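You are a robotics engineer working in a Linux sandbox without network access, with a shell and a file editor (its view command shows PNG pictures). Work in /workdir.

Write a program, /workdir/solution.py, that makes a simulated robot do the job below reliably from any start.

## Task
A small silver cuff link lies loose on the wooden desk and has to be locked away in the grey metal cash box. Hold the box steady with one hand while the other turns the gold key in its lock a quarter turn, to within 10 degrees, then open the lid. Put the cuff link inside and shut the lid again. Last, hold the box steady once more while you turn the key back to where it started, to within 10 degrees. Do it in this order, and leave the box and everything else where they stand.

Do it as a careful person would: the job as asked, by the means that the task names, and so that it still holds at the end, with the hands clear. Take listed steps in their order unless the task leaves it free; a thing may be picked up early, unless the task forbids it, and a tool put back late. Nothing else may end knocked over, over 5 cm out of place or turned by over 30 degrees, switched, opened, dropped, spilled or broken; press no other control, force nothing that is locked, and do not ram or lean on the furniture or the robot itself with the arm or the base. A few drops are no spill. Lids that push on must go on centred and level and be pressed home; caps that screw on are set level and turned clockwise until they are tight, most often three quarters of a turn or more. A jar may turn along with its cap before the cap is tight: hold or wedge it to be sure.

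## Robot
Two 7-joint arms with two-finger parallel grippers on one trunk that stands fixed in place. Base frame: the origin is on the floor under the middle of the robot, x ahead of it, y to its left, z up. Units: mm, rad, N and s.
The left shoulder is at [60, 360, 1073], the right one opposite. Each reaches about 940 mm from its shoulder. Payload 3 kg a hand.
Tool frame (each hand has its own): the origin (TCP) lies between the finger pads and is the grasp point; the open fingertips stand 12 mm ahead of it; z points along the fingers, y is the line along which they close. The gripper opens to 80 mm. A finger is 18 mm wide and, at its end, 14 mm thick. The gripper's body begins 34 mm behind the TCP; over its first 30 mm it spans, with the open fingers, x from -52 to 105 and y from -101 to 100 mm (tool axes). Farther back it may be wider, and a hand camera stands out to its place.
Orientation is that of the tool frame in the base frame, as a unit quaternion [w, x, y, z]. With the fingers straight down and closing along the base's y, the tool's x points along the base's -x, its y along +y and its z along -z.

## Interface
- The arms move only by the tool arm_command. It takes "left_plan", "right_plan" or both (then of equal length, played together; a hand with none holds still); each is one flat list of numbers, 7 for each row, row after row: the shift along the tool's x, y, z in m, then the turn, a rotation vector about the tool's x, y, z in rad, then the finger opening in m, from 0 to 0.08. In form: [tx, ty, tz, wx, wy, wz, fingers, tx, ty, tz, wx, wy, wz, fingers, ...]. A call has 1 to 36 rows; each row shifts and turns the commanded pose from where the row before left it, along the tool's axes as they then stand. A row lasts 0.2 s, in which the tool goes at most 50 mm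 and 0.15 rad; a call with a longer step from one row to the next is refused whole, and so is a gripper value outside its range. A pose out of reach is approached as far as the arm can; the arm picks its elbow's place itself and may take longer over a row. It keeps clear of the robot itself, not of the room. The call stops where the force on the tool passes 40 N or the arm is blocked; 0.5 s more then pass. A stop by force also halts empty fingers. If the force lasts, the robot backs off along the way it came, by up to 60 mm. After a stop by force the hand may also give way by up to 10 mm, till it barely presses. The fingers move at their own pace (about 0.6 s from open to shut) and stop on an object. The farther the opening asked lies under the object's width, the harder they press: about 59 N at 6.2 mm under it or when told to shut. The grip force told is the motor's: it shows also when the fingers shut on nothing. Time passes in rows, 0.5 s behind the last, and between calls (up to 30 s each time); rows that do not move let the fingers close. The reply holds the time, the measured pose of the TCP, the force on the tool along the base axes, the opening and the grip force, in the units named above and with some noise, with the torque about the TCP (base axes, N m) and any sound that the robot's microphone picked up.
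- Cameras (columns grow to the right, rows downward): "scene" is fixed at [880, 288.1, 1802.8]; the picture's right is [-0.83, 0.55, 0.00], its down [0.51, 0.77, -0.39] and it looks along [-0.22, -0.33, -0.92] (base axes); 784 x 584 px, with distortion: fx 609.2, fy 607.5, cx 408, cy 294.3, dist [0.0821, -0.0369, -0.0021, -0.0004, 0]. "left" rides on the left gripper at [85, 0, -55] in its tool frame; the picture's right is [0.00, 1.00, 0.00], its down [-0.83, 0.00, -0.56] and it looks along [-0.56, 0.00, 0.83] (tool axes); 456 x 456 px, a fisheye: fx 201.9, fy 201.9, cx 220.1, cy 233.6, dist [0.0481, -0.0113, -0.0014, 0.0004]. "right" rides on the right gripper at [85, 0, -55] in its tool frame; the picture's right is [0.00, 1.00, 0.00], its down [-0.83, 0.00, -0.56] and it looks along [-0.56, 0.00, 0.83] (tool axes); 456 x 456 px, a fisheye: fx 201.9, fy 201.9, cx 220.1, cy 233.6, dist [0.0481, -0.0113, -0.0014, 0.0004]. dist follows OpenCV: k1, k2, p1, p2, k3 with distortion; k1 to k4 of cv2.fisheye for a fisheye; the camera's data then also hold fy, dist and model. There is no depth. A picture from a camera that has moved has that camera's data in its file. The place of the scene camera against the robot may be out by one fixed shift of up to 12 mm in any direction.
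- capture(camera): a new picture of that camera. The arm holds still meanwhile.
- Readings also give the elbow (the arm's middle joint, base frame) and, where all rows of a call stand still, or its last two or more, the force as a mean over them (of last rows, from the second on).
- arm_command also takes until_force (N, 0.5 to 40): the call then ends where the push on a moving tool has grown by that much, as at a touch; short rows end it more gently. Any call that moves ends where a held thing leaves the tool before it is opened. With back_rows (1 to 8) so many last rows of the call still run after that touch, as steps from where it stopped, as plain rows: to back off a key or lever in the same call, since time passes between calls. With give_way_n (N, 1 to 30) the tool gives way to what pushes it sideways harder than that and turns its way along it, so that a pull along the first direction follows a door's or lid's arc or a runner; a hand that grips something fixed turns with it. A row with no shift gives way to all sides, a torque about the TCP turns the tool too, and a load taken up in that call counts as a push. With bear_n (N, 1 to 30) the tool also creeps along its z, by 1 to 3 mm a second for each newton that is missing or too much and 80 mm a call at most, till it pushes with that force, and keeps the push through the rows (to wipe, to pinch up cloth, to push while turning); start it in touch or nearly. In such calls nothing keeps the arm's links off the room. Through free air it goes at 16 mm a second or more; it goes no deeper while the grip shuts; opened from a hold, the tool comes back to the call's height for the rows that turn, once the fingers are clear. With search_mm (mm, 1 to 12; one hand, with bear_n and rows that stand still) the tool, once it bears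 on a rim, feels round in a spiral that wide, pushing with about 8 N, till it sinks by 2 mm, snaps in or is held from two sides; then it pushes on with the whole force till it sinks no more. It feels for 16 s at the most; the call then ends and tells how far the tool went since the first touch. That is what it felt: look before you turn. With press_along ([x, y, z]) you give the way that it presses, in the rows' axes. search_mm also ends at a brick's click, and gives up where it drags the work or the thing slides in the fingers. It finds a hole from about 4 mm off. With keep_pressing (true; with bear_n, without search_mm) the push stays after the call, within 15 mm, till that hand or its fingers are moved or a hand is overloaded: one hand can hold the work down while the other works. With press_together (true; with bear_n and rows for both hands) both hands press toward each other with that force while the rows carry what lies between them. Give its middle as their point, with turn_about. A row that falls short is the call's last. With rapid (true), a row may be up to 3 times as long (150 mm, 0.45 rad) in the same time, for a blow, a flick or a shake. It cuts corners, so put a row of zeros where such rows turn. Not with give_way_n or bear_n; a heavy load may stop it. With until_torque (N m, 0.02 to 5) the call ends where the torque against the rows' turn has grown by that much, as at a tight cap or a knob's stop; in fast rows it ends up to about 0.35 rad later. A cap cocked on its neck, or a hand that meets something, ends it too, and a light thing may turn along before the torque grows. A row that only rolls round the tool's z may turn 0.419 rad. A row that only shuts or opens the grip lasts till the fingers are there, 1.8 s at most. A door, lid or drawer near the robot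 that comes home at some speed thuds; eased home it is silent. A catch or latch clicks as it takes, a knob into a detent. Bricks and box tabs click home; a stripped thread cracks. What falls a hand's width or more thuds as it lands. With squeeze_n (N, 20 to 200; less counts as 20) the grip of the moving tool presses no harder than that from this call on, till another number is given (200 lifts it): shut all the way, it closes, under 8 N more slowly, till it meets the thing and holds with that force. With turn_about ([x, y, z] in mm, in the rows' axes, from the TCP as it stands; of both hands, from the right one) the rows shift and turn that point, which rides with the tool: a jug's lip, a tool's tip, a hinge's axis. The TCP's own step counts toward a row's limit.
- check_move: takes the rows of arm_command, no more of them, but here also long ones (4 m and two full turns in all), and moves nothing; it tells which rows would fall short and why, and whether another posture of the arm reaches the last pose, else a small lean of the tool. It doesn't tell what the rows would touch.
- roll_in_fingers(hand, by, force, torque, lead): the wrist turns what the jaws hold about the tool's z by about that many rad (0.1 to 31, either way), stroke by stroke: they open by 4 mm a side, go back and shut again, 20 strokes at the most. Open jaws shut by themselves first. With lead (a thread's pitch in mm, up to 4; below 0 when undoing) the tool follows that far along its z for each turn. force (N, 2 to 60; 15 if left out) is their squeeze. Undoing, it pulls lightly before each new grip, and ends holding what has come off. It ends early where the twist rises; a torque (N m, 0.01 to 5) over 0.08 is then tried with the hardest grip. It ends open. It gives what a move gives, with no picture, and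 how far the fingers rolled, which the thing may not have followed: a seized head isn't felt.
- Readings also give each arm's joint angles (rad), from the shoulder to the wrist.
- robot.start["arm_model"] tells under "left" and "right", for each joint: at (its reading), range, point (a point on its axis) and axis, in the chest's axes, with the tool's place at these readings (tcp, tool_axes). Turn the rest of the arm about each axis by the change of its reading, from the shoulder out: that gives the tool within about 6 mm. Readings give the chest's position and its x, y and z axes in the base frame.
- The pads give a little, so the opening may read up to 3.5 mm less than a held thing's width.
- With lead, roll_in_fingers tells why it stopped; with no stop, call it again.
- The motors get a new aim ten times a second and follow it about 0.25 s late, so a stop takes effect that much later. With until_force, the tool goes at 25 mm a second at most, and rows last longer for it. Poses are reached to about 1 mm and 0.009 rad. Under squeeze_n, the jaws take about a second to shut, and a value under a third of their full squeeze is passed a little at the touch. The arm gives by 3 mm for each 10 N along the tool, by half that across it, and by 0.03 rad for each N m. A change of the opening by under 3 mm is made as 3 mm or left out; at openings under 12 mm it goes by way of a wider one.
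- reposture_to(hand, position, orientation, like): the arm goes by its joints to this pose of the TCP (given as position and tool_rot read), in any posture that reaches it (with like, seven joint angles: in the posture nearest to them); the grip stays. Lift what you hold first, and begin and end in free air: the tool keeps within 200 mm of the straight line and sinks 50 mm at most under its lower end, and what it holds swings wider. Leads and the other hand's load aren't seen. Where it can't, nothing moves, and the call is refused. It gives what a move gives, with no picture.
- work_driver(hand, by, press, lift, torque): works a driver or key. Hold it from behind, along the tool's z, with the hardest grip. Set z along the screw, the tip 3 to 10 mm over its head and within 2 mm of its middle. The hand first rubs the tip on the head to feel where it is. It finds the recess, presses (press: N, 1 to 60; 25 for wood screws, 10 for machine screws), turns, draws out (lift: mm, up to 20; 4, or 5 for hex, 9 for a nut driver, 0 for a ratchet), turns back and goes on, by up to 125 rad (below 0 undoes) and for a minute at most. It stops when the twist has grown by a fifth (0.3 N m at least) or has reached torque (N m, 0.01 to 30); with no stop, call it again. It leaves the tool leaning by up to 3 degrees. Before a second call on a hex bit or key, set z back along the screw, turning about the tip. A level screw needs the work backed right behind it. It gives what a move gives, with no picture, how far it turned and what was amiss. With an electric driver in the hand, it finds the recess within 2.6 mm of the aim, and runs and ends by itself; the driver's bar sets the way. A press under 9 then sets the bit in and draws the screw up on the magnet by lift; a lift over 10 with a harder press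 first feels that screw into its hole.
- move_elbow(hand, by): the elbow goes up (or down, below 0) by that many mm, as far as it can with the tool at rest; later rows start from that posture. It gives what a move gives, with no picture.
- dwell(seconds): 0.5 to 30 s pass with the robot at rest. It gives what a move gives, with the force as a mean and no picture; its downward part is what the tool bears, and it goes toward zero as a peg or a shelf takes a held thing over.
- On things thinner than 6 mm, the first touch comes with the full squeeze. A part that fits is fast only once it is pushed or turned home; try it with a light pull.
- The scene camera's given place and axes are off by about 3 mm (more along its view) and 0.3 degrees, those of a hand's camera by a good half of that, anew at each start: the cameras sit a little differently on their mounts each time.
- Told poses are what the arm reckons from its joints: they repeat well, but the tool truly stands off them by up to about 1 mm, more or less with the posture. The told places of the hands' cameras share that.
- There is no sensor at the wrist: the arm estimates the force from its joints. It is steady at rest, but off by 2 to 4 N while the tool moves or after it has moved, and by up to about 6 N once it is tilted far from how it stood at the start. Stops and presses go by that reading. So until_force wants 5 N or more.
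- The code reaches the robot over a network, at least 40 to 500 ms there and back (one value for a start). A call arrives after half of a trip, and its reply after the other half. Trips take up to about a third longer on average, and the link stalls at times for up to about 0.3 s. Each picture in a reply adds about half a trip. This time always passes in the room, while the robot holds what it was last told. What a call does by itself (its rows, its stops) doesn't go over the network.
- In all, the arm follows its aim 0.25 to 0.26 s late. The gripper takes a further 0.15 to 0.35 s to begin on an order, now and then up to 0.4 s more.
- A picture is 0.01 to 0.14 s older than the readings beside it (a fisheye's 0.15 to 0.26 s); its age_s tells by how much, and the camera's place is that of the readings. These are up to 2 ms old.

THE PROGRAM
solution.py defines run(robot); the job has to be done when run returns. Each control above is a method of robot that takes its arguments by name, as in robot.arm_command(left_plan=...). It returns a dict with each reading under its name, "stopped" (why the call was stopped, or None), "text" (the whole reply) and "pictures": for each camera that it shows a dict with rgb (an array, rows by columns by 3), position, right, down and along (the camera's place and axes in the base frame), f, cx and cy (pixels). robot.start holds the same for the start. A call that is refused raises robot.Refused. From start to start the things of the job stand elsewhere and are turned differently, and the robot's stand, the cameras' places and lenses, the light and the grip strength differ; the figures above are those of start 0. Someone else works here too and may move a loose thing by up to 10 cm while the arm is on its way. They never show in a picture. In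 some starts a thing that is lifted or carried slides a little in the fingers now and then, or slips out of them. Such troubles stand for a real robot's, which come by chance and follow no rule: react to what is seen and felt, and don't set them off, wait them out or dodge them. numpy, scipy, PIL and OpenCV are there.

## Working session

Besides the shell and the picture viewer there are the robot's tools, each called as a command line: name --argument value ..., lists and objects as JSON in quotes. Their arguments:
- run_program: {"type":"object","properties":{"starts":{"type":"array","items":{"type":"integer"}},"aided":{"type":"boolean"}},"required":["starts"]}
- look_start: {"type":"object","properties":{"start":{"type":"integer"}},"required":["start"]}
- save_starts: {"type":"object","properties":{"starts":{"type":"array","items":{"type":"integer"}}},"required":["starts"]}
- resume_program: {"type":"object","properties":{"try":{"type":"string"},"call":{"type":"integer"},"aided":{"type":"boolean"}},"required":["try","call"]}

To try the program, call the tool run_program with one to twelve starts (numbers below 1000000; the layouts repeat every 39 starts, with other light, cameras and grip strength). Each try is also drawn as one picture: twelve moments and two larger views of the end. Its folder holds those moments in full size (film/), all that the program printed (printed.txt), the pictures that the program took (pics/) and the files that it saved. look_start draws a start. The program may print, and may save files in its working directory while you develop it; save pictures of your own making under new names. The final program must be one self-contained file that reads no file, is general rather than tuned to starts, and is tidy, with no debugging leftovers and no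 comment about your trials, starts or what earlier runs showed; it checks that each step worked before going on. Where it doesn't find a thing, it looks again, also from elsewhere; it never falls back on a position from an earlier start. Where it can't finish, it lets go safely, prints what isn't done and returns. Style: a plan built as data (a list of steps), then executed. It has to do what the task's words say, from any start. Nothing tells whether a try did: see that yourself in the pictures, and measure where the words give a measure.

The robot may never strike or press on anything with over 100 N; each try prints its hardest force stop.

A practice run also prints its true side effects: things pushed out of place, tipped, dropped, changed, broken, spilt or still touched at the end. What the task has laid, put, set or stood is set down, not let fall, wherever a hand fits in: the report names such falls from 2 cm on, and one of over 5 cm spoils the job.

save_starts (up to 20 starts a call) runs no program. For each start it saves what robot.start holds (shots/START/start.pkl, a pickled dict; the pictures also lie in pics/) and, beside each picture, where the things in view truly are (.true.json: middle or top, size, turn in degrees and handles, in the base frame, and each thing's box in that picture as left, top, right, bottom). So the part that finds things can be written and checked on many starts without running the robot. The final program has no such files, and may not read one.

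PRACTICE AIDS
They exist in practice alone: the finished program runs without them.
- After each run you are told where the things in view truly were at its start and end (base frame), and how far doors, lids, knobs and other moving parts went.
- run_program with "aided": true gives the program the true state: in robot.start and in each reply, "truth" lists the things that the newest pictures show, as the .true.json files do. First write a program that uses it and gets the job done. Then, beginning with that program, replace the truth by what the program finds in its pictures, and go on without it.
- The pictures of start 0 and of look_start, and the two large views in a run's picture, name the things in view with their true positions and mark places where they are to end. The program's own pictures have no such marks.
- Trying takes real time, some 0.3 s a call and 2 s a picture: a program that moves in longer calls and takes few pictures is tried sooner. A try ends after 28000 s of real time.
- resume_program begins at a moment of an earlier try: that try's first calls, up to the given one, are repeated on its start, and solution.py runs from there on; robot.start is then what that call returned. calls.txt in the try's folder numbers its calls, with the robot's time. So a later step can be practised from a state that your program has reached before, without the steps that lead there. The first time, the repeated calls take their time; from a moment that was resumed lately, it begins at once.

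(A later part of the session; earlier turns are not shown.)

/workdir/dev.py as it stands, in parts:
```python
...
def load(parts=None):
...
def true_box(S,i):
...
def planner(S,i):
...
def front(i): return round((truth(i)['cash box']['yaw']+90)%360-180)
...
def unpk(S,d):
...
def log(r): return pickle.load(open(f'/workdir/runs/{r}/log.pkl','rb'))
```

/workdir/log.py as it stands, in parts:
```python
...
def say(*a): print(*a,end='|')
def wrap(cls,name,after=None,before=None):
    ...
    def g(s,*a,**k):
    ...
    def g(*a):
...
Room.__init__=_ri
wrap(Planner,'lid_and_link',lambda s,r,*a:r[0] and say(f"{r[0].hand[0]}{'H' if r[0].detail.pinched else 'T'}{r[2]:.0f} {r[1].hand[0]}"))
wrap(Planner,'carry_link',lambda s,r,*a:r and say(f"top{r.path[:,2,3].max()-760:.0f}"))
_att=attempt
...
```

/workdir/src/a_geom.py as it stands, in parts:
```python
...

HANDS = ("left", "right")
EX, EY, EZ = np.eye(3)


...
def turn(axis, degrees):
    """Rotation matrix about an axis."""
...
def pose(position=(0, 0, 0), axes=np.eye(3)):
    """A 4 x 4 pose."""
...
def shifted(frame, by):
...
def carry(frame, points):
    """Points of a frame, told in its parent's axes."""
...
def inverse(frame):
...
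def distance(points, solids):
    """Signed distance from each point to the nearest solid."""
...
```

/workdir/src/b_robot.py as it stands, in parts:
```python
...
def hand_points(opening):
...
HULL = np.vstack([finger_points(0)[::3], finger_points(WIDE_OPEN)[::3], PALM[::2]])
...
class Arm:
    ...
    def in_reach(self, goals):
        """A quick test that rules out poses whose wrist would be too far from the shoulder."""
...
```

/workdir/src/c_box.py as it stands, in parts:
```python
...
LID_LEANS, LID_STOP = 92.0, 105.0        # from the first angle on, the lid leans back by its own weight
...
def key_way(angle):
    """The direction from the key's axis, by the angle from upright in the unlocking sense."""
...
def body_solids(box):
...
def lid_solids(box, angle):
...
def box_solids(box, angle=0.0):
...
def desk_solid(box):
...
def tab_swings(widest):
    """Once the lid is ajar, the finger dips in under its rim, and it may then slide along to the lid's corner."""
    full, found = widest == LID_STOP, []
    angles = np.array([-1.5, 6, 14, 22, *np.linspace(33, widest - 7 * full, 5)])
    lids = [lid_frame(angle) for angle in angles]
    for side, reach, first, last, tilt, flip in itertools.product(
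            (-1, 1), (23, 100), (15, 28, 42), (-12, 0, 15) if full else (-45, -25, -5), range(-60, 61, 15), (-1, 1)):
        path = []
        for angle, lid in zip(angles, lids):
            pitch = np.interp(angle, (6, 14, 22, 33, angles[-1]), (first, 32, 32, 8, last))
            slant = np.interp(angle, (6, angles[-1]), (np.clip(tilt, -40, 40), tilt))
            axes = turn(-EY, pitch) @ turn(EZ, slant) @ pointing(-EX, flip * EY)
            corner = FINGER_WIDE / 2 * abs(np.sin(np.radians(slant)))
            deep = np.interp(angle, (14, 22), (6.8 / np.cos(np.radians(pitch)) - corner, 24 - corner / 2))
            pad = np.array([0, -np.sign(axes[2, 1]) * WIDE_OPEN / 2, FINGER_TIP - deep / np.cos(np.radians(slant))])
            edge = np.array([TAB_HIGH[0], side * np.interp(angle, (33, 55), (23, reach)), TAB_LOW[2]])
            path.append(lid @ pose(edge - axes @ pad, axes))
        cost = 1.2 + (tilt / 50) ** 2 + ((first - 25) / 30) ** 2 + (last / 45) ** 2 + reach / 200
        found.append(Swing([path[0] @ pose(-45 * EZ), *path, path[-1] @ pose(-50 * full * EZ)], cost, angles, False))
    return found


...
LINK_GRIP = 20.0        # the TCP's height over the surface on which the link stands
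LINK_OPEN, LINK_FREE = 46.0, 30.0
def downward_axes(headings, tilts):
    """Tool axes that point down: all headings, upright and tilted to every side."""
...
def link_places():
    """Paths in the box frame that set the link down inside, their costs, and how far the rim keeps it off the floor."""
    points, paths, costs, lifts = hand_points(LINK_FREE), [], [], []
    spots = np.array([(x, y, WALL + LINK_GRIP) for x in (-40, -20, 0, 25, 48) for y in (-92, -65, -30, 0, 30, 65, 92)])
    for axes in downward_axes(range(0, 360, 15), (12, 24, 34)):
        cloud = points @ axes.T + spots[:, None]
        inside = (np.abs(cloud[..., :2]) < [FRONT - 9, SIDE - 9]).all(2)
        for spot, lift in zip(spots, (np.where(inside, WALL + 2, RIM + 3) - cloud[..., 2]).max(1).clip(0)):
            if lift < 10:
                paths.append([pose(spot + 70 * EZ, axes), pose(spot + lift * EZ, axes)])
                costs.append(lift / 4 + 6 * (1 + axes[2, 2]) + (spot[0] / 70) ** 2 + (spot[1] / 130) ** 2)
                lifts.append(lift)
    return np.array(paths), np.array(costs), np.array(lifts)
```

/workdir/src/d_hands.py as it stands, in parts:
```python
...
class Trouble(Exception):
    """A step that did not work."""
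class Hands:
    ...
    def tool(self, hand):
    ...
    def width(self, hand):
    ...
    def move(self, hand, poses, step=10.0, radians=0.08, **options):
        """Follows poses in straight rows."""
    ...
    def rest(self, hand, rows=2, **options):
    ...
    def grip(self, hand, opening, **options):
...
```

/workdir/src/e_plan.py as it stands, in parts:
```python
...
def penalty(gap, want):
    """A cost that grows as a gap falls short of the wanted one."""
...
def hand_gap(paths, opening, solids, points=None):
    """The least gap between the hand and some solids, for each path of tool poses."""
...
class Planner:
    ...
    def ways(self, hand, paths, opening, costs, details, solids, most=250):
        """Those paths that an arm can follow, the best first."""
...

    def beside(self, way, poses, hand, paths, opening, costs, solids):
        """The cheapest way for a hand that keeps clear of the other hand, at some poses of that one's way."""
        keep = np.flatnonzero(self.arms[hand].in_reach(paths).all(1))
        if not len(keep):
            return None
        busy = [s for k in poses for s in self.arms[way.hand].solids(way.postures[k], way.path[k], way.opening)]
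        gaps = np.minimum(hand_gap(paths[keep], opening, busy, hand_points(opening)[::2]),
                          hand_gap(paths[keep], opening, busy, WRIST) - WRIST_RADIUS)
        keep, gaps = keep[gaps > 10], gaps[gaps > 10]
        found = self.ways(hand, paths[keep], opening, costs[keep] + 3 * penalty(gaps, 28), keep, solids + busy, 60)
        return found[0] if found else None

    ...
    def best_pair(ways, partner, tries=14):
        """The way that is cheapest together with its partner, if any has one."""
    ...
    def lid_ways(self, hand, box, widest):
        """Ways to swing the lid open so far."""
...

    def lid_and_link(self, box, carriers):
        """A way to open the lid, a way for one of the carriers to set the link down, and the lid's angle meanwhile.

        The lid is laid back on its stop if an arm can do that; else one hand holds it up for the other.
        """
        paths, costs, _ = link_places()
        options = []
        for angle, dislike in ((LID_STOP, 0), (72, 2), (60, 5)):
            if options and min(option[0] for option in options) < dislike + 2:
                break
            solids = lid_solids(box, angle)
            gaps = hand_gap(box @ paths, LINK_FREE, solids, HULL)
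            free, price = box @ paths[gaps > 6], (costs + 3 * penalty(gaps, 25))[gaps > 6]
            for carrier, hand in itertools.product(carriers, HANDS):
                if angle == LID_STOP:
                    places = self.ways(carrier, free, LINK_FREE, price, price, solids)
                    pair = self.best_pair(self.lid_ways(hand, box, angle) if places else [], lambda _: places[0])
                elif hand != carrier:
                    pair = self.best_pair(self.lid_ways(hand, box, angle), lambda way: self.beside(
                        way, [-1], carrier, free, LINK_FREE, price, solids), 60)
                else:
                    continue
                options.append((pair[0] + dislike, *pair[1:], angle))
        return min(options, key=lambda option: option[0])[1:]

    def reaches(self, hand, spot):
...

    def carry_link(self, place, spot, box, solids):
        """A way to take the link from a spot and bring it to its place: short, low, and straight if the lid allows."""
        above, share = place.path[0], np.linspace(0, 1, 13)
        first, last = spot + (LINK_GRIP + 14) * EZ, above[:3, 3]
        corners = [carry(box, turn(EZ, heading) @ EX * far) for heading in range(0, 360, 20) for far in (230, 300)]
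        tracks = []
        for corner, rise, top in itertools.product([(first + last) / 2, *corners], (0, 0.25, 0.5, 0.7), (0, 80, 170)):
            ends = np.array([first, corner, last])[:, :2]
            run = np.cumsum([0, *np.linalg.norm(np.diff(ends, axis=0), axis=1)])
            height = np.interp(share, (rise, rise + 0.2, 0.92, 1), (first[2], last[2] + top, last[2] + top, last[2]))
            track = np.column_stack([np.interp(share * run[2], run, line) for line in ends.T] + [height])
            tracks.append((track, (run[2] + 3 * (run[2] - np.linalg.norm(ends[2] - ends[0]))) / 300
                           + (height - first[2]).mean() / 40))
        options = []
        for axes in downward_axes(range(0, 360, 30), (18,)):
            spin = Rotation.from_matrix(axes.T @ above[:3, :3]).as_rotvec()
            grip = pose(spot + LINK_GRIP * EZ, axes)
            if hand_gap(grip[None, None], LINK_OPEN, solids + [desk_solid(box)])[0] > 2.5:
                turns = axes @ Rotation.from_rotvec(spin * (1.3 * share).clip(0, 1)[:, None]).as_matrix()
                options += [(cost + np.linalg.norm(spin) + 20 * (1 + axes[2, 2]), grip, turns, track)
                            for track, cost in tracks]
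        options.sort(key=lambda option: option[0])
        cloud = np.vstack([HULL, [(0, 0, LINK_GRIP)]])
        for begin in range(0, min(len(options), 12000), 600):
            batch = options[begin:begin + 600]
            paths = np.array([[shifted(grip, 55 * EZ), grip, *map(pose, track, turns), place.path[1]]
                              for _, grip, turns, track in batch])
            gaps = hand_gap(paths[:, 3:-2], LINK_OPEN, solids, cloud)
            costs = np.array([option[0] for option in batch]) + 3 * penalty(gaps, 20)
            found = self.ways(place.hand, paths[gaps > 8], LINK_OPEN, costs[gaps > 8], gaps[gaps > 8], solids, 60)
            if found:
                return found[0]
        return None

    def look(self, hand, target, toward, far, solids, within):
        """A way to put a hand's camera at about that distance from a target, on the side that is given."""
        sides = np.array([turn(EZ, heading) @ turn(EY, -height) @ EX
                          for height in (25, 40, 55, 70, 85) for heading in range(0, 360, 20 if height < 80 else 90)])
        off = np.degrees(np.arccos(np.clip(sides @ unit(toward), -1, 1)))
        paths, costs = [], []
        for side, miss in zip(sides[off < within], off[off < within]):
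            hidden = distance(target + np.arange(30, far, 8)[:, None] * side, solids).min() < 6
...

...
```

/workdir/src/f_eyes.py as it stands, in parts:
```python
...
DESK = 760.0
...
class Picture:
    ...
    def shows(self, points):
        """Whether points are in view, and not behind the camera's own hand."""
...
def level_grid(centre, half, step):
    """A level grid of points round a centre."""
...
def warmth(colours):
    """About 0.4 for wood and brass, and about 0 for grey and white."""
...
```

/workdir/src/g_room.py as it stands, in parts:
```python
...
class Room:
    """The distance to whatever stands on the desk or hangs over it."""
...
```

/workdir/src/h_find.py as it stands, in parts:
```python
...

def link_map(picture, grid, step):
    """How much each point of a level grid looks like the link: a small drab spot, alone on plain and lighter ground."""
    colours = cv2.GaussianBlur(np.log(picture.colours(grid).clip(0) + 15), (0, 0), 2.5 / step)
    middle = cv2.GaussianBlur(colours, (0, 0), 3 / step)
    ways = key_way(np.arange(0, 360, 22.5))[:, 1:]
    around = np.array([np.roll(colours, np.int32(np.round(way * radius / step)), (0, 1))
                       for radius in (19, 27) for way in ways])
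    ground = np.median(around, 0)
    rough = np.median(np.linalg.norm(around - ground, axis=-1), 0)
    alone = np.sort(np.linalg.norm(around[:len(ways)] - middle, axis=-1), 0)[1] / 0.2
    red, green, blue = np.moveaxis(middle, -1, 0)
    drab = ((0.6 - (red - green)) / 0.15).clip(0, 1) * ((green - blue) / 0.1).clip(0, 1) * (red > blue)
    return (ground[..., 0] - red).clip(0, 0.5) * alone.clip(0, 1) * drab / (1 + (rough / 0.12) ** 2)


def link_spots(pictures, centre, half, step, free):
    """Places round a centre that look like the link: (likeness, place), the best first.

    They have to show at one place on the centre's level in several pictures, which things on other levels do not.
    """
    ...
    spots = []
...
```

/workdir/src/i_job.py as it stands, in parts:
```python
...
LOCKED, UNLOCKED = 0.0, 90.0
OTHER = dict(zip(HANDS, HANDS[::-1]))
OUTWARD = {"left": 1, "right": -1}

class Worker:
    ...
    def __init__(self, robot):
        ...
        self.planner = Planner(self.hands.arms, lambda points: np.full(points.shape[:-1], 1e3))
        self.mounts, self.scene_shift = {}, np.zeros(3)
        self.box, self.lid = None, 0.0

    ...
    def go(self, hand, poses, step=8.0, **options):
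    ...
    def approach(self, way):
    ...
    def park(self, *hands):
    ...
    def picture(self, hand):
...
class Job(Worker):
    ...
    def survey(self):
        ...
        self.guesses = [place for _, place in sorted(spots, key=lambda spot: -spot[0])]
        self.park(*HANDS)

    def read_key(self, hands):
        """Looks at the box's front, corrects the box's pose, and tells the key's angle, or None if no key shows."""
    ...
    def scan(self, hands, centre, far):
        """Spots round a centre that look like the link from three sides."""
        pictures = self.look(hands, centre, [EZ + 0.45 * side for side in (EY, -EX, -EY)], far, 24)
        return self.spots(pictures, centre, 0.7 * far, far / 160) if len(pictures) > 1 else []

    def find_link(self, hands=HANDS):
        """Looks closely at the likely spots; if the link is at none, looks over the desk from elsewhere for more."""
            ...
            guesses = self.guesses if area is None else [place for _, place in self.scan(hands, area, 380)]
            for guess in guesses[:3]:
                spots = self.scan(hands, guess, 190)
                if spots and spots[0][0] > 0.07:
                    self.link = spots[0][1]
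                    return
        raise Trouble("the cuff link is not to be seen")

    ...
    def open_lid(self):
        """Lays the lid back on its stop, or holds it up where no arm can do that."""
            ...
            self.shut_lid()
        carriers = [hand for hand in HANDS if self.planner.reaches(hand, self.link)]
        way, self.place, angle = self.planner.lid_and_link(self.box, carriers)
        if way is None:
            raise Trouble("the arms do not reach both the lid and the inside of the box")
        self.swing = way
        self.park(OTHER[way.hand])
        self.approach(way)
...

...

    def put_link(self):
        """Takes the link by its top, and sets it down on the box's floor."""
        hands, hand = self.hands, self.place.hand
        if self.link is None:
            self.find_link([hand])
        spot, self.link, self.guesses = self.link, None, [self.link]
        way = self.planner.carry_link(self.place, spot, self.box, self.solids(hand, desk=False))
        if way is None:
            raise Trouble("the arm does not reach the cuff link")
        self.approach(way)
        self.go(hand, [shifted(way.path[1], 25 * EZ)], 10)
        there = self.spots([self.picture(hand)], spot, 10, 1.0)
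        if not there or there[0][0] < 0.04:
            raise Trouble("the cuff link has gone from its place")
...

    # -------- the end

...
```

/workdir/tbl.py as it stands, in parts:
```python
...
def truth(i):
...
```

View /workdir/v/a.png

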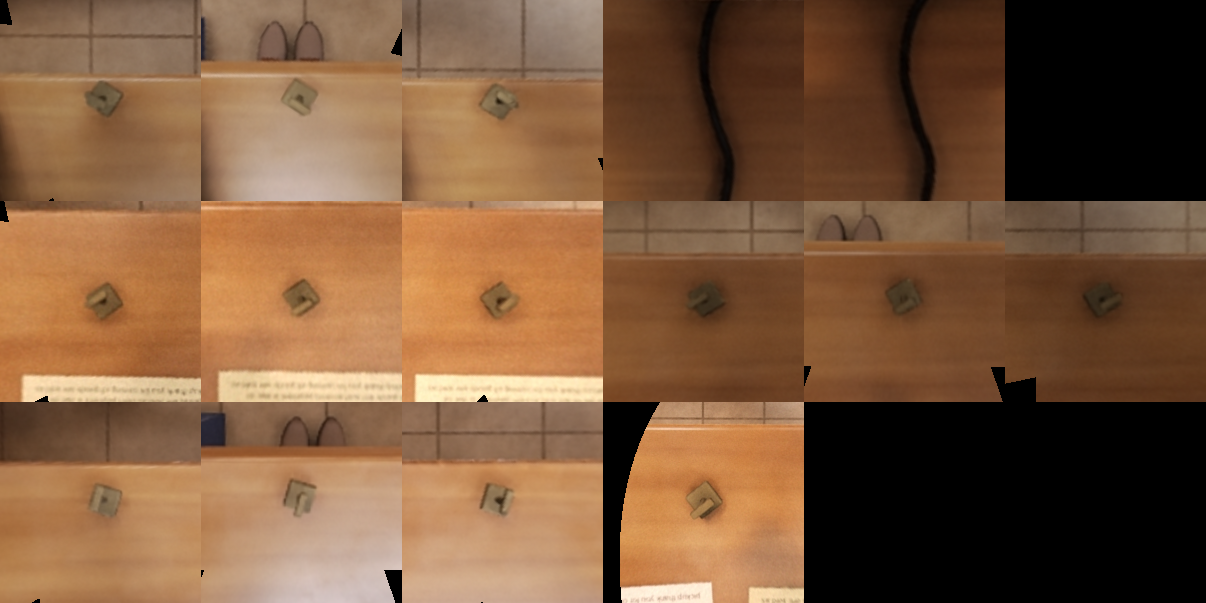

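```bash
cd /workdir; python3 - <<'E'
s=open('src/h_find.py').read()
a=s.index('def link_map'); b=s.index('def link_spots')
s=s[:a]+'''def link_map(picture, grid, step):
    """How much each point of a level grid looks like the link: a small drab patch, alone on lighter or redder ground."""
    colours = cv2.GaussianBlur(np.log(picture.colours(grid).clip(0) + 15), (0, 0), 1.8 / step)

    def circle(radius, count):
        shifts = np.int32(np.round(key_way(np.arange(count) * 360 / count)[:, 1:] * radius / step))
        return np.array([np.roll(colours, shift, (0, 1)) for shift in shifts])

    inner, outer, tone = circle(4.5, 6), circle(17, 20), np.float32([2, -1, 0])
    middle, ground = inner.mean(0), np.median(outer, 0)
    contrast = ground @ tone - np.sort(inner @ tone, 0)[-2]
    alone = np.sort(np.linalg.norm(outer - middle, axis=-1), 0)[1] / (0.6 * np.linalg.norm(ground - middle, axis=-1) + 0.03)
    rough = np.median(np.linalg.norm(outer - ground, axis=-1), 0)
    red, green, blue = np.moveaxis(middle, -1, 0)
    drab = ((0.5 - (red - green)) / 0.15).clip(0, 1) * ((green - blue - 0.05) / 0.15).clip(0, 1) * (red > green - 0.1)
    return (contrast / 0.4).clip(0, 1) * alone.clip(0, 1) * drab / (1 + (rough / 0.15) ** 2)


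'''+s[b:]
open('src/h_find.py','w').write(s)
E
cat > t_link.py <<'E'
from dev import *
S=load()
for r in sys.argv[1:]:
  L=log(r); room=S.Room(L['points']); o=[]
  for e in L['links']:
    if not e['true']: continue
    pics=[unpk(S,p) for p in e['pics']]; c=np.array(e['true']['centre'])
    sp=S.link_spots(pics,e['centre'],e['half'],e['step'],lambda p:(S.distance(p,S.body_solids(e['box']))>6)&(room(p)>12))
    own=[x for x in sp if np.linalg.norm((x[1]-c)[:2])<15]; oth=[x for x in sp if np.linalg.norm((x[1]-c)[:2])>=15]
    inside=(np.abs(c-e['centre'])[:2]<e['half']).all()
    o.append(f"{len(pics)}:"+(f"{own[0][0]*100:.0f}e{np.linalg.norm((own[0][1]-c)[:2]):.0f}" if own else '0' if inside else '')+(f"/{oth[0][0]*100:.0f}" if oth else '')+(f"@{oth[0][1][0]:.0f},{oth[0][1][1]:.0f}" if oth and oth[0][0]>.25 else ''))
  print(r,*o)
E
python3 t_link.py 027_start{4,1,7,2}
```

```text
027_start4 5:18e3/13 5:0/15 3:/3 3:23e1 3:/3 3:/4 3:/2 2:/18
027_start1 5:51e5/13 5:0/10 3:59e1/2 1: 3:56e3/3 1:37e5
027_start7 5:45e5/14 5:0/14 3:65e2/2 1:41e6
027_start2 5:40e7/11 5:19e7/10 3:36e2 3:32e1/2 3:32e1/3 3:34e1/3 3:33e1/3 3:33e1/3
```

View /workdir/runs/027_start2/film.png

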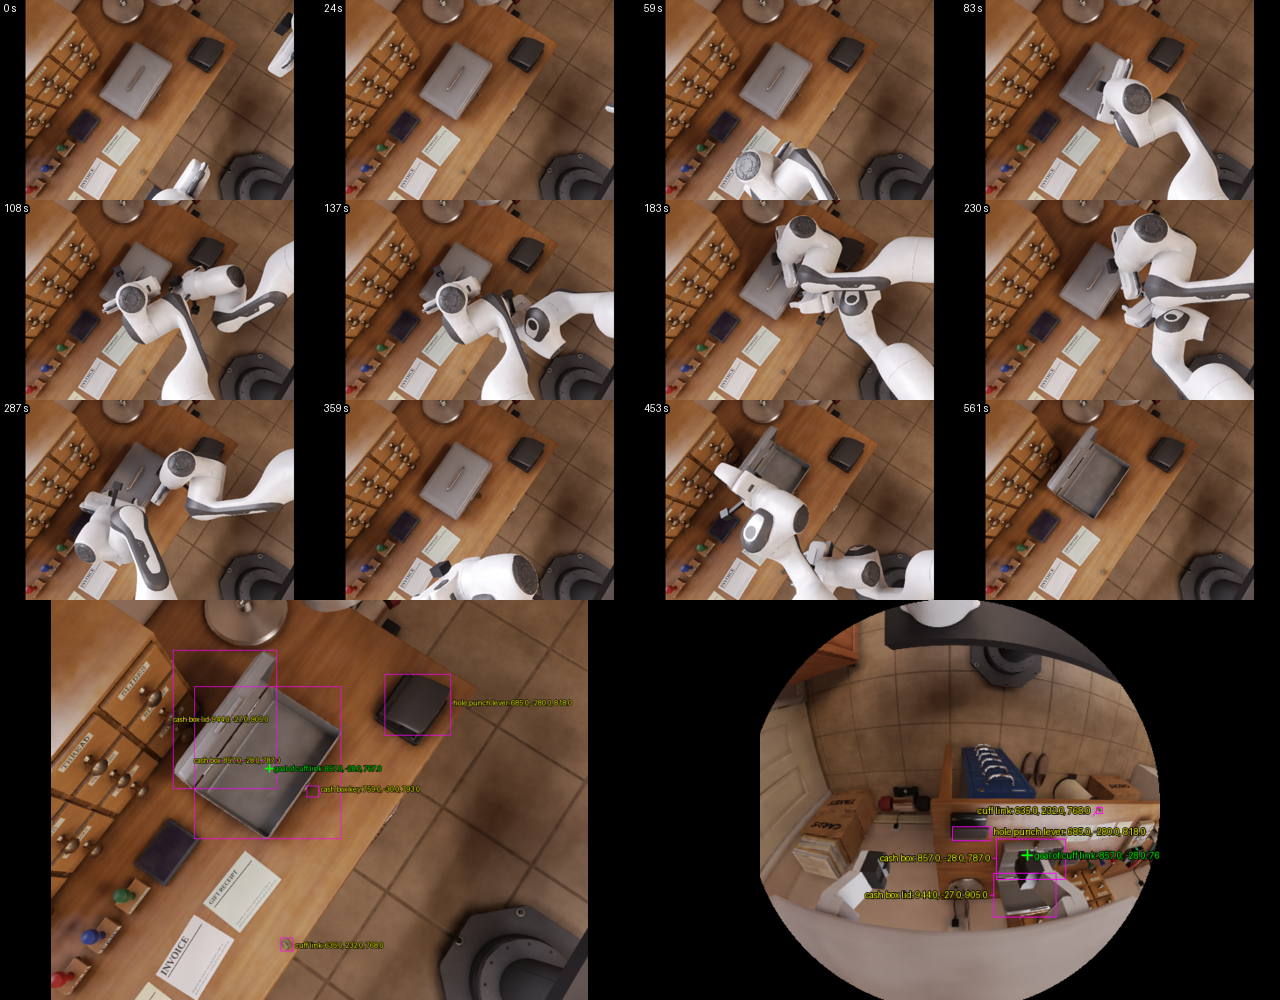

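```bash
cd /workdir
python3 - <<'E'
def sub(f,a,b):
    s=open(f).read(); assert s.count(a)==1,(f,a,s.count(a)); open(f,'w').write(s.replace(a,b))
sub('src/c_box.py','(-12, 0, 15) if full','(16, 26) if full')
sub('src/c_box.py','(first, 32, 32, 8, last))','(first, 32, 32, 8 + 10 * full, last))')
s=open('src/e_plan.py').read()
a=s.index('    def lid_and_link'); b=s.index('    def carry_link')
s=s[:a]+'''    def lid_and_link(self, box, link):
        """A way to open the lid, a way to set the link down, and the lid's angle meanwhile.

        The lid is laid back on its stop if an arm can do that; else one hand holds it up for the other.
        """
        paths, costs = link_places()
        best = (np.inf, None, None, None)
        for angle, dislike in ((LID_STOP, 0), (67, 2), (56, 5)):
            if best[0] < dislike + 5:
                break
            solids = box_solids(box, angle)
            gaps = hand_gap(box @ paths, LINK_FREE, lid_solids(box, angle), HULL)
            free, price = box @ paths[gaps > 6], (costs + 3 * penalty(gaps, 25))[gaps > 6]
            swings = {hand: self.lid_ways(hand, box, angle) for hand in HANDS}
            for carrier in HANDS:
                if angle == LID_STOP:
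                    places = self.ways(carrier, free, LINK_FREE, price, price, solids)
                    cost, swing, place = self.best_pair(sum(swings.values(), []) if places else [], lambda _: places[0])
                else:
                    cost, swing, place = self.best_pair(swings[OTHER[carrier]], lambda way: self.beside(
                        way, [-1], carrier, free, LINK_FREE, price, solids), 60)
                if cost + dislike < best[0]:
                    busy = self.occupied(swing, [-1]) if angle < LID_STOP else []
                    haul = self.carry_link(place, link, box, solids + busy)
                    if haul and cost + dislike + haul.cost / 2 < best[0]:
                        best = (cost + dislike + haul.cost / 2, swing, place, angle)
        return best[1:]

'''+s[b:]
s=s.replace('''        busy = [s for k in poses for s in self.arms[way.hand].solids(way.postures[k], way.path[k], way.opening)]
''','''        busy = self.occupied(way, poses)
''').replace('''    def beside(self''','''    def occupied(self, way, poses):
        return [s for k in poses for s in self.arms[way.hand].solids(way.postures[k], way.path[k], way.opening)]

    def beside(self''')
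s=s.replace('''            if hand_gap(grip[None, None], LINK_OPEN, solids + [desk_solid(box)])[0] > 2.5:''','''            free = hand_gap(grip[None, None], LINK_OPEN, solids + [desk_solid(box)])[0] > 2.5
            if free and self.arms[place.hand].in_reach(grip):''')
open('src/e_plan.py','w').write(s)
sub('src/c_box.py','return np.array(paths), np.array(costs), np.array(lifts)','return np.array(paths), np.array(costs)')
sub('src/c_box.py','                lifts.append(lift)\n','')
sub('src/c_box.py','points, paths, costs, lifts = hand_points(LINK_FREE), [], [], []','points, paths, costs = hand_points(LINK_FREE), [], []')
sub('src/c_box.py','Paths in the box frame that set the link down inside, their costs, and how far the rim keeps it off the floor.','Paths in the box frame that set the link down inside, and their costs.')
sub('src/i_job.py','OTHER = dict(zip(HANDS, HANDS[::-1]))\n','')
sub('src/a_geom.py','HANDS = ("left", "right")\n','HANDS = ("left", "right")\nOTHER = dict(zip(HANDS, HANDS[::-1]))\n')
sub('src/i_job.py','''        carriers = [hand for hand in HANDS if self.planner.reaches(hand, self.link)]
        way, self.place, angle = self.planner.lid_and_link(self.box, carriers)''','''        way, self.place, angle = self.planner.lid_and_link(self.box, self.link)''')
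sub('src/i_job.py','''            for guess in guesses[:3]:
                spots = self.scan(hands, guess, 190)
                if spots and spots[0][0] > 0.07:
                    self.link = spots[0][1]
                    return
''','''            found = []
            for guess in guesses[:3]:
                if not found or max(found, key=lambda spot: spot[0])[0] < 0.25:
                    found += self.scan(hands, guess, 190)
            if any(likeness > 0.1 for likeness, _ in found):
                self.link = max(found, key=lambda spot: spot[0])[1]
                return
''')
sub('src/i_job.py','there[0][0] < 0.04','there[0][0] < 0.08')
sub('src/i_job.py','if len(pictures) > 1 else []','if len(pictures) > 2 else []')
E
cat > t_lid.py <<'E'
from dev import *
S=load()
for i in map(int,sys.argv[1:]):
    P=planner(S,i); B=true_box(S,i); t=time.time(); out=f'{i} f{front(i)}'; c=np.array([*truth(i)['cuff link']['centre'][:2],760.])
    w,p,a=P.lid_and_link(B,c)
    if w:
        h=P.carry_link(p,c,B,S.box_solids(B,a)+(P.occupied(w,[-1]) if a<100 else []))
        out+=f' {w.hand[0]}{"H" if w.detail.pinched else "T"}{a:.0f}c{w.cost:.0f} {p.hand[0]}{p.cost:.0f} h{h.cost:.0f} top{h.path[:,2,3].max()-760:.0f}'
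    print(out,f'{time.time()-t:.0f}s',end=' | ',flush=True)
E
(timeout 570 python3 t_lid.py $(seq 0 19) > v/l1.txt 2>&1 &) ; timeout 570 python3 t_lid.py $(seq 20 38) > v/l2.txt 2>&1; sleep 5; cat v/l1.txt v/l2.txt
```

```text
0 f119 rH105c4 l0 h2 top94 4s | 1 f-83 lH105c0 l0 h5 top264 4s | 2 f-178 rT67c5 l3 h2 top94 12s | 3 f-71 rH105c2 r0 h9 top174 4s | 4 f-171 rT67c2 l2 h4 top94 6s | 5 f-25 rH105c0 l1 h5 top94 3s | 6 f-87 9s | 7 f77 lT105c2 l0 h2 top94 4s | 8 f104 rH67c1 l1 h3 top94 5s | 9 f-131 4s | 10 f-7 rH105c0 l1 h4 top94 4s | 11 f92 rH67c0 l2 h3 top94 6s | 12 f-94 lH105c0 l0 h2 top94 3s | 13 f-117 lH105c0 l0 h5 top94 3s | 14 f68 2s | 15 f-115 lT105c3 l0 h2 top94 3s | 16 f20 lH105c0 l0 h2 top94 3s | 17 f96 rH105c5 l0 h2 top94 4s | 18 f108 rH105c3 r2 h3 top94 2s | 19 f162 rT67c2 l3 h2 top94 3s | 20 f80 rH67c2 l2 h3 top94 8s | 21 f-106 lH105c0 l0 h5 top94 3s | 22 f-92 7s | 23 f-98 lH105c0 l0 h6 top174 2s | 24 f130 rH67c4 l1 h3 top94 6s | 25 f149 rT105c5 r0 h4 top94 3s | 26 f135 rT67c4 l4 h3 top94 8s | 27 f12 3s | 28 f127 rH105c3 l0 h2 top94 3s | 29 f111 rH105c4 l0 h2 top94 3s | 30 f151 rT67c2 l2 h2 top94 7s | 31 f-75 lH105c0 l0 h5 top264 3s | 32 f-151 lT105c3 l0 h3 top94 3s | 33 f81 rH67c3 l4 h4 top94 5s | 34 f39 lH105c0 l0 h2 top94 3s | 35 f-108 lH105c0 l0 h10 top94 2s | 36 f-112 8s | 37 f-87 lH105c1 l0 h4 top174 2s | 38 f-94 lH105c0 l0 h6 top94 3s | 
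```

```bash
cd /workdir; python3 - <<'E'
def sub(f,a,b):
    s=open(f).read(); assert s.count(a)==1,(f,a,s.count(a)); open(f,'w').write(s.replace(a,b))
s=open('src/e_plan.py').read()
a=s.index('    def carry_link'); b=s.index('    def look')
s=s[:a]+'''    def carry_link(self, place, spot, box, solids):
        """A way to take the link from a spot and bring it to its place: short, low, and straight if the lid allows."""
        above, share = place.path[0], np.linspace(0, 1, 15)
        first, last = spot + (LINK_GRIP + 14) * EZ, above[:3, 3]
        corners = [carry(box, turn(EZ, heading) @ EX * far) for heading in range(0, 360, 20) for far in (230, 300)]
        tracks, lengths = [], []
        for corner, rise, top in itertools.product([(first + last) / 2, *corners], (0, 0.25, 0.5, 0.7), (0, 80, 170)):
            ends = np.array([first, corner, last])[:, :2]
            run = np.cumsum([0, *np.linalg.norm(np.diff(ends, axis=0), axis=1)])
            height = np.interp(share, (rise, rise + 0.2, 0.92, 1), (first[2], last[2] + top, last[2] + top, last[2]))
            tracks.append(np.column_stack([np.interp(share * run[2], run, line) for line in ends.T] + [height]))
            lengths.append((4 * run[2] - 3 * np.linalg.norm(ends[2] - ends[0])) / 300 + (height - first[2]).mean() / 40)
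        tracks = np.array(tracks)
        clear = distance(tracks[:, 2:], solids).min(1) > 28
        tracks, lengths = tracks[clear], np.array(lengths)[clear]
        grips = np.array([[pose(spot + LINK_GRIP * EZ - back * axes[:, 2], axes) for back in (55, 0)]
                          for axes in downward_axes(range(0, 360, 30), (18, 36))])
        gaps = hand_gap(grips, LINK_OPEN, solids)
        free = (gaps > 5) & (hand_gap(grips, LINK_OPEN, [desk_solid(box)]) > 2.5)
        spins = Rotation.from_matrix(grips[:, 1, :3, :3].swapaxes(1, 2) @ above[:3, :3]).as_rotvec()
        costs = np.linalg.norm(spins, axis=1) + 20 * (1 + grips[:, 1, 2, 2]) + 3 * penalty(gaps, 15)
        picks = self.ways(place.hand, grips[free], LINK_OPEN, costs[free], spins[free], solids)[:30]
        options = sorted(itertools.product(picks, (0, 0.3), range(len(tracks))),
                         key=lambda option: option[0].cost + option[1] + lengths[option[2]])
        cloud = np.vstack([HULL, [(0, 0, LINK_GRIP)]])
        for begin in range(0, min(len(options), 12000), 600):
            paths, costs = [], []
            for pick, wait, k in options[begin:begin + 600]:
                spin = pick.detail * np.interp(share, (wait, 0.8), (0, 1))[:, None]
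                turns = pick.path[1, :3, :3] @ Rotation.from_rotvec(spin).as_matrix()
                paths.append([*pick.path, *map(pose, tracks[k], turns), place.path[1]])
                costs.append(pick.cost + lengths[k])
            paths = np.array(paths)
            gaps = hand_gap(paths[:, 3:-2], LINK_OPEN, solids, cloud)
            costs = np.array(costs) + 3 * penalty(gaps, 20)
            found = self.ways(place.hand, paths[gaps > 8], LINK_OPEN, costs[gaps > 8], gaps[gaps > 8], solids, 60)
            if found:
                return found[0]
        return None

'''+s[b:]
open('src/e_plan.py','w').write(s)
sub('src/i_job.py','self.go(hand, [shifted(way.path[1], 25 * EZ)], 10)','self.go(hand, [way.path[1] @ pose(-25 * EZ)], 10)')
E
(timeout 570 python3 t_lid.py 6 9 22 36 1 35 > v/l1.txt 2>&1 &) ; python3 - <<'E'
from dev import *
S=load()
for i in (14,27,18):
  P=planner(S,i); B=true_box(S,i); paths,costs=S.link_places()
  for a in (105,67,56):
    gaps=S.hand_gap(B@paths,30,S.lid_solids(B,a),S.HULL); free=B@paths[gaps>6]; pr=costs[gaps>6]
    print(i,a,len(free),[(h,len(P.lid_ways(h,B,a)),len(P.ways(h,free,30,pr,pr,S.box_solids(B,a)))) for h in S.HANDS])
E
sleep 20; cat v/l1.txt
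```

```text
14 105 1713 [('left', 0, 36), ('right', 0, 0)]
14 67 162 [('left', 2, 0), ('right', 0, 0)]
14 56 17 [('left', 5, 0), ('right', 3, 0)]
27 105 1713 [('left', 4, 0), ('right', 0, 0)]
27 67 162 [('left', 11, 0), ('right', 0, 0)]
27 56 17 [('left', 18, 0), ('right', 0, 0)]
18 105 1713 [('left', 0, 0), ('right', 2, 16)]
18 67 162 [('left', 8, 0), ('right', 3, 0)]
18 56 17 [('left', 20, 0), ('right', 3, 0)]
6 f-87 10s | 9 f-131 2s | 22 f-92 4s | 36 f-112 4s | 1 f-83 lH105c0 l0 h5 top264 2s | 35 f-108 3s | 
```

```bash
cd /workdir; python3 - <<'E'
from dev import *
S=load()
for i in (6,9,22,36,35,3,23):
  P=planner(S,i); B=true_box(S,i); c=np.array([*truth(i)['cuff link']['centre'][:2],760.]); o=[]
  for tilts in ((18,),(36,),(50,)):
    grips=np.array([[S.pose(c+20*S.EZ-b*A[:,2],A) for b in (55,0)] for A in S.downward_axes(range(0,360,30),tilts)])
    sol=S.box_solids(B,105); g=S.hand_gap(grips,46,sol); f=(g>5)&(S.hand_gap(grips,46,[S.desk_solid(B)])>2.5)
    o.append((int(f.sum()),len(P.ways('left',grips[f],46,np.zeros(f.sum()),g[f],sol))))
  print(i,S.carry(S.inverse(B),c).round(),o,[(h,len(P.lid_ways(h,B,105)),len(P.lid_ways(h,B,67))) for h in S.HANDS])
E
```

```text
6 [-175.  -17.    0.] [(1, 0), (0, 0), (0, 0)] [('left', 25, 35), ('right', 0, 32)]
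9 [-160. -314.    0.] [(36, 36), (16, 15), (16, 14)] [('left', 0, 60), ('right', 0, 34)]
22 [-130.  -20.    0.] [(0, 0), (0, 0), (0, 0)] [('left', 20, 30), ('right', 0, 46)]
36 [-148. -119.    0.] [(0, 0), (0, 0), (0, 0)] [('left', 25, 42), ('right', 0, 23)]
35 [-152. -141.    0.] [(0, 0), (0, 0), (0, 0)] [('left', 17, 28), ('right', 0, 0)]
3 [-193. -116.    0.] [(5, 4), (1, 1), (2, 2)] [('left', 1, 8), ('right', 5, 10)]
23 [-397. -106.    0.] [(36, 36), (16, 15), (16, 13)] [('left', 9, 16), ('right', 0, 0)]
```

```bash
cd /workdir; python3 - <<'E'
def sub(f,a,b):
    s=open(f).read(); assert s.count(a)==1,(f,a,s.count(a)); open(f,'w').write(s.replace(a,b))
sub('src/e_plan.py','''    def lid_and_link(self, box, link):
        """A way to open the lid, a way to set the link down, and the lid's angle meanwhile.
''','''    def lid_and_link(self, box, spots):
        """A way to open the lid, its angle then, a way to set the link down inside, and the spot to take it from.
''')
sub('src/e_plan.py','best = (np.inf, None, None, None)\n        for angle','best = (np.inf, None, None, None, None)\n        for angle')
sub('src/e_plan.py','''                if cost + dislike < best[0]:
                    busy = self.occupied(swing, [-1]) if angle < LID_STOP else []
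                    haul = self.carry_link(place, link, box, solids + busy)
                    if haul and cost + dislike + haul.cost / 2 < best[0]:
                        best = (cost + dislike + haul.cost / 2, swing, place, angle)
''','''                for spot in spots:
                    if cost + dislike + 1.5 < best[0]:
                        busy = self.occupied(swing, [-1]) if angle < LID_STOP else []
                        haul = self.carry_link(place, spot, box, solids + busy)
                        if haul and cost + dislike + haul.cost / 2 < best[0]:
                            best = (cost + dislike + haul.cost / 2, swing, angle, place, spot)
''')
sub('src/e_plan.py','''    def carry_link(''','''    def desk_place(self, hand, spot, solids):
        """A way to set the link down on the desk."""
        paths = np.array([[pose(spot + (LINK_GRIP + up) * EZ, axes) for up in (30, 0)]
                          for axes in downward_axes(range(0, 360, 30), (18,))])
        costs = 20 * (1 + paths[:, 0, 2, 2]) + 9 * penalty(hand_gap(paths, LINK_OPEN, solids), 30)
        found = self.ways(hand, paths, LINK_FREE, costs, costs, solids)
        return found[0] if found else None

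    def carry_link(''')
open('src/h_find.py','a').write('''

def bare_wood(pictures, near, free, step=5.0):
    """Spots of the desk with nothing but wood for 40 mm round them, well apart, the nearest first."""
    grid = level_grid(near, 450, step)
    warm = np.sum([picture.shows(grid) * np.sign(warmth(picture.colours(grid)) - 0.22) for picture in pictures], 0)
    good = (step * ndimage.distance_transform_edt(np.pad(warm > 1, 1))[1:-1, 1:-1] > 40) & free(grid)
    spots = []
    for spot in sorted(grid[good], key=lambda spot: np.linalg.norm(spot - near)):
        if all(np.linalg.norm(spot - other) > 70 for other in spots):
            spots.append(spot)
    return spots
''')
sub('src/i_job.py','''        self.mounts, self.scene_shift = {}, np.zeros(3)
''','''        self.mounts, self.scene_shift, self.views = {}, np.zeros(3), []
''')
sub('src/i_job.py','''        self.park(*HANDS)

    def read_key''','''        self.views = sum(views, [])
        self.park(*HANDS)

    def read_key''')
s=open('src/i_job.py').read()
a=s.index('        way, self.place, angle = self.planner.lid_and_link'); b=s.index('        self.swing = way\n')
s=s[:a]+'''        if self.link is None:
            self.find_link()
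        way, angle, self.place, _ = self.planner.lid_and_link(self.box, [self.link])
        if way is None:
            way, angle = self.make_room()
'''+s[b:]
a=s.index('    def put_link'); b=s.index('    # -------- the end')
s=s[:a]+'''    def haul(self, way):
        """Takes the link by its top, carries it along a way and sets it down."""
        hands, hand = self.hands, way.hand
        spot, self.link, self.guesses = self.link, None, [self.link]
        self.approach(way)
        self.go(hand, [way.path[1] @ pose(-25 * EZ)], 10)
        there = self.spots([self.picture(hand)], spot, 10, 1.0)
        if not there or there[0][0] < 0.08:
            raise Trouble("the cuff link has gone from its place")
        self.go(hand, [way.path[1]], 5)
        hands.grip(hand, 0)
        hands.rest(hand)
        if not 1 < hands.width(hand) < 30:
            raise Trouble("the fingers missed the cuff link")
        stop = hands.move(hand, [*way.path[2:-1], shifted(way.path[-1], 12 * EZ)], 12)
        self.guesses = [hands.tool(hand)[:3, 3] * [1, 1, 0] + DESK * EZ]
        if stop or hands.width(hand) < 1:
            raise Trouble("the cuff link has slipped from the fingers")
        hands.move(hand, [shifted(way.path[-1], -EZ)], 3, until_force=7)
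        hands.grip(hand, LINK_FREE)
        self.go(hand, [way.path[-2]])

    def make_room(self):
        """Moves the link to where it can be reached with the lid open; tells the lid's way and angle for that."""
        def free(points):
            return (distance(points, box_solids(self.box, LID_STOP)) > 70) & (self.planner.room(points) > 70)

        swing, angle, self.place, spot = self.planner.lid_and_link(self.box, bare_wood(self.views, self.link, free)[:8])
        for hand in HANDS if swing else ():
            self.park(OTHER[hand])
            solids = self.solids(hand, desk=False)
            place = self.planner.desk_place(hand, spot, solids)
            way = place and self.planner.carry_link(place, self.link, self.box, solids)
            if way:
                self.haul(way)
                self.find_link([hand])
                return swing, angle
        raise Trouble("the arms do not reach the lid, the cuff link and the inside of the box in turn")

    def put_link(self):
        if self.link is None:
            self.find_link([self.place.hand])
        way = self.planner.carry_link(self.place, self.link, self.box, self.solids(self.place.hand, desk=False))
        if way is None:
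            self.open_lid()
            raise Trouble("the open lid was in the way")
        self.haul(way)

'''+s[b:]
open('src/i_job.py','w').write(s)
sub('log.py','''f"{r[0].hand[0]}{'H' if r[0].detail.pinched else 'T'}{r[2]:.0f} {r[1].hand[0]}"''','''f"{r[0].hand[0]}{'H' if r[0].detail.pinched else 'T'}{r[1]:.0f} {r[2].hand[0]}"''')
sub('log.py','''wrap(Planner,'carry_link',lambda s,r,*a:r and say(f"top{r.path[:,2,3].max()-760:.0f}"))''','''wrap(Job,'haul',before=lambda s,r:say(f"top{r.path[:,2,3].max()-760:.0f}"))''')
E
cat > t_lid.py <<'E'
from dev import *
S=load()
for i in map(int,sys.argv[1:]):
    P=planner(S,i); B=true_box(S,i); t=time.time(); out=f'{i} f{front(i)}'; c=np.array([*truth(i)['cuff link']['centre'][:2],760.])
    w,a,p,s=P.lid_and_link(B,[c])
    if not w:
        w,a,p,s=P.lid_and_link(B,[np.array([670,y,760.]) for y in (200,270,340,410)]); out+=' moved'
    if w:
        h=P.carry_link(p,s,B,S.box_solids(B,a)+(P.occupied(w,[-1]) if a<100 else []))
        out+=f' {w.hand[0]}{"H" if w.detail.pinched else "T"}{a:.0f}c{w.cost:.0f} {p.hand[0]}{p.cost:.0f} h{h.cost:.0f} top{h.path[:,2,3].max()-760:.0f}'
    print(out,f'{time.time()-t:.0f}s',end=' | ',flush=True)
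E
python3 t_lid.py 6 9 22 35 36; python3 - <<'E'
from dev import *
import cv2
S=load(); ims=[]
for r in ('027_start4','027_start1','027_start7','027_start2'):
    L=log(r); pics=[unpk(S,p) for e in L['links'][:2] for p in e['pics']]; room=S.Room(L['points']); B=L['links'][0]['box']
    c=np.array([700,200,760.]); sp=S.bare_wood(pics,c,lambda p:(S.distance(p,S.box_solids(B,105))>70)&(room(p)>70))
    g=S.level_grid(c,450,3); im=np.uint8(pics[4].colours(g).clip(0,255)).copy()
    for s in sp[:8]: cv2.circle(im,(int((s[1]-g[0,0,1])/3),int((s[0]-g[0,0,0])/3)),4,(0,255,0),-1)
    ims.append(im)
cv2.imwrite('v/a.png',np.hstack(ims)[...,::-1])
E
```

```text
6 f-87 moved lH105c0 l0 h6 top264 8s | 9 f-131 moved lH56c2 r6 h7 top94 5s | 22 f-92 moved lH105c0 l0 h6 top264 6s | 35 f-108 moved lH105c0 l0 h5 top94 5s | 36 f-112 moved lH105c0 l0 h5 top264 6s | 
```

View /workdir/v/a.png

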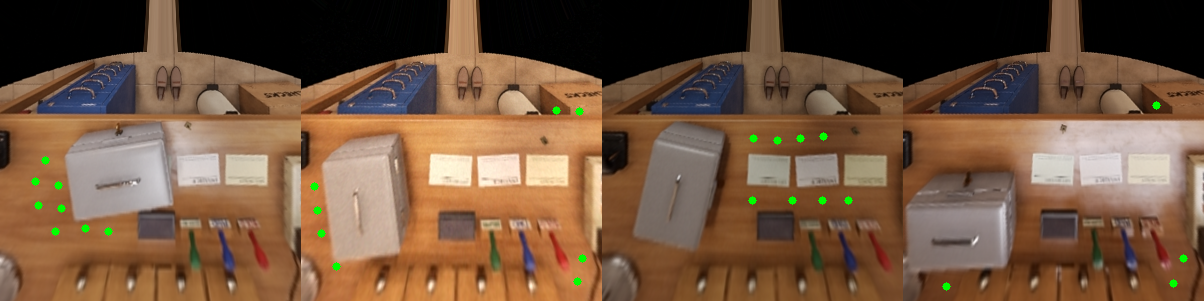

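```bash
cd /workdir; python3 - <<'E'
from dev import *
import cv2
S=load(); ims=[]
for r in ('027_start4','027_start1','027_start7','027_start2'):
    L=log(r); p=L['points']; im=np.zeros((260,600,3),np.uint8); h=p[:,2]-760
    for sel,col in ((np.abs(h)<7,(0,255,0)),((h>=7)&(h<22),(255,255,0)),((h>22)&(h<150),(255,0,0))):
        u=np.int32((p[sel,1]+550)/2.5); v=np.int32((p[sel,0]-450)/2.5); ok=(u>=0)&(u<600)&(v>=0)&(v<260); im[v[ok],u[ok]]=col
    ims.append(im)
cv2.imwrite('v/a.png',np.vstack([np.hstack(ims[:2]),np.hstack(ims[2:])])[...,::-1])
E
```

```text
(no output)
```

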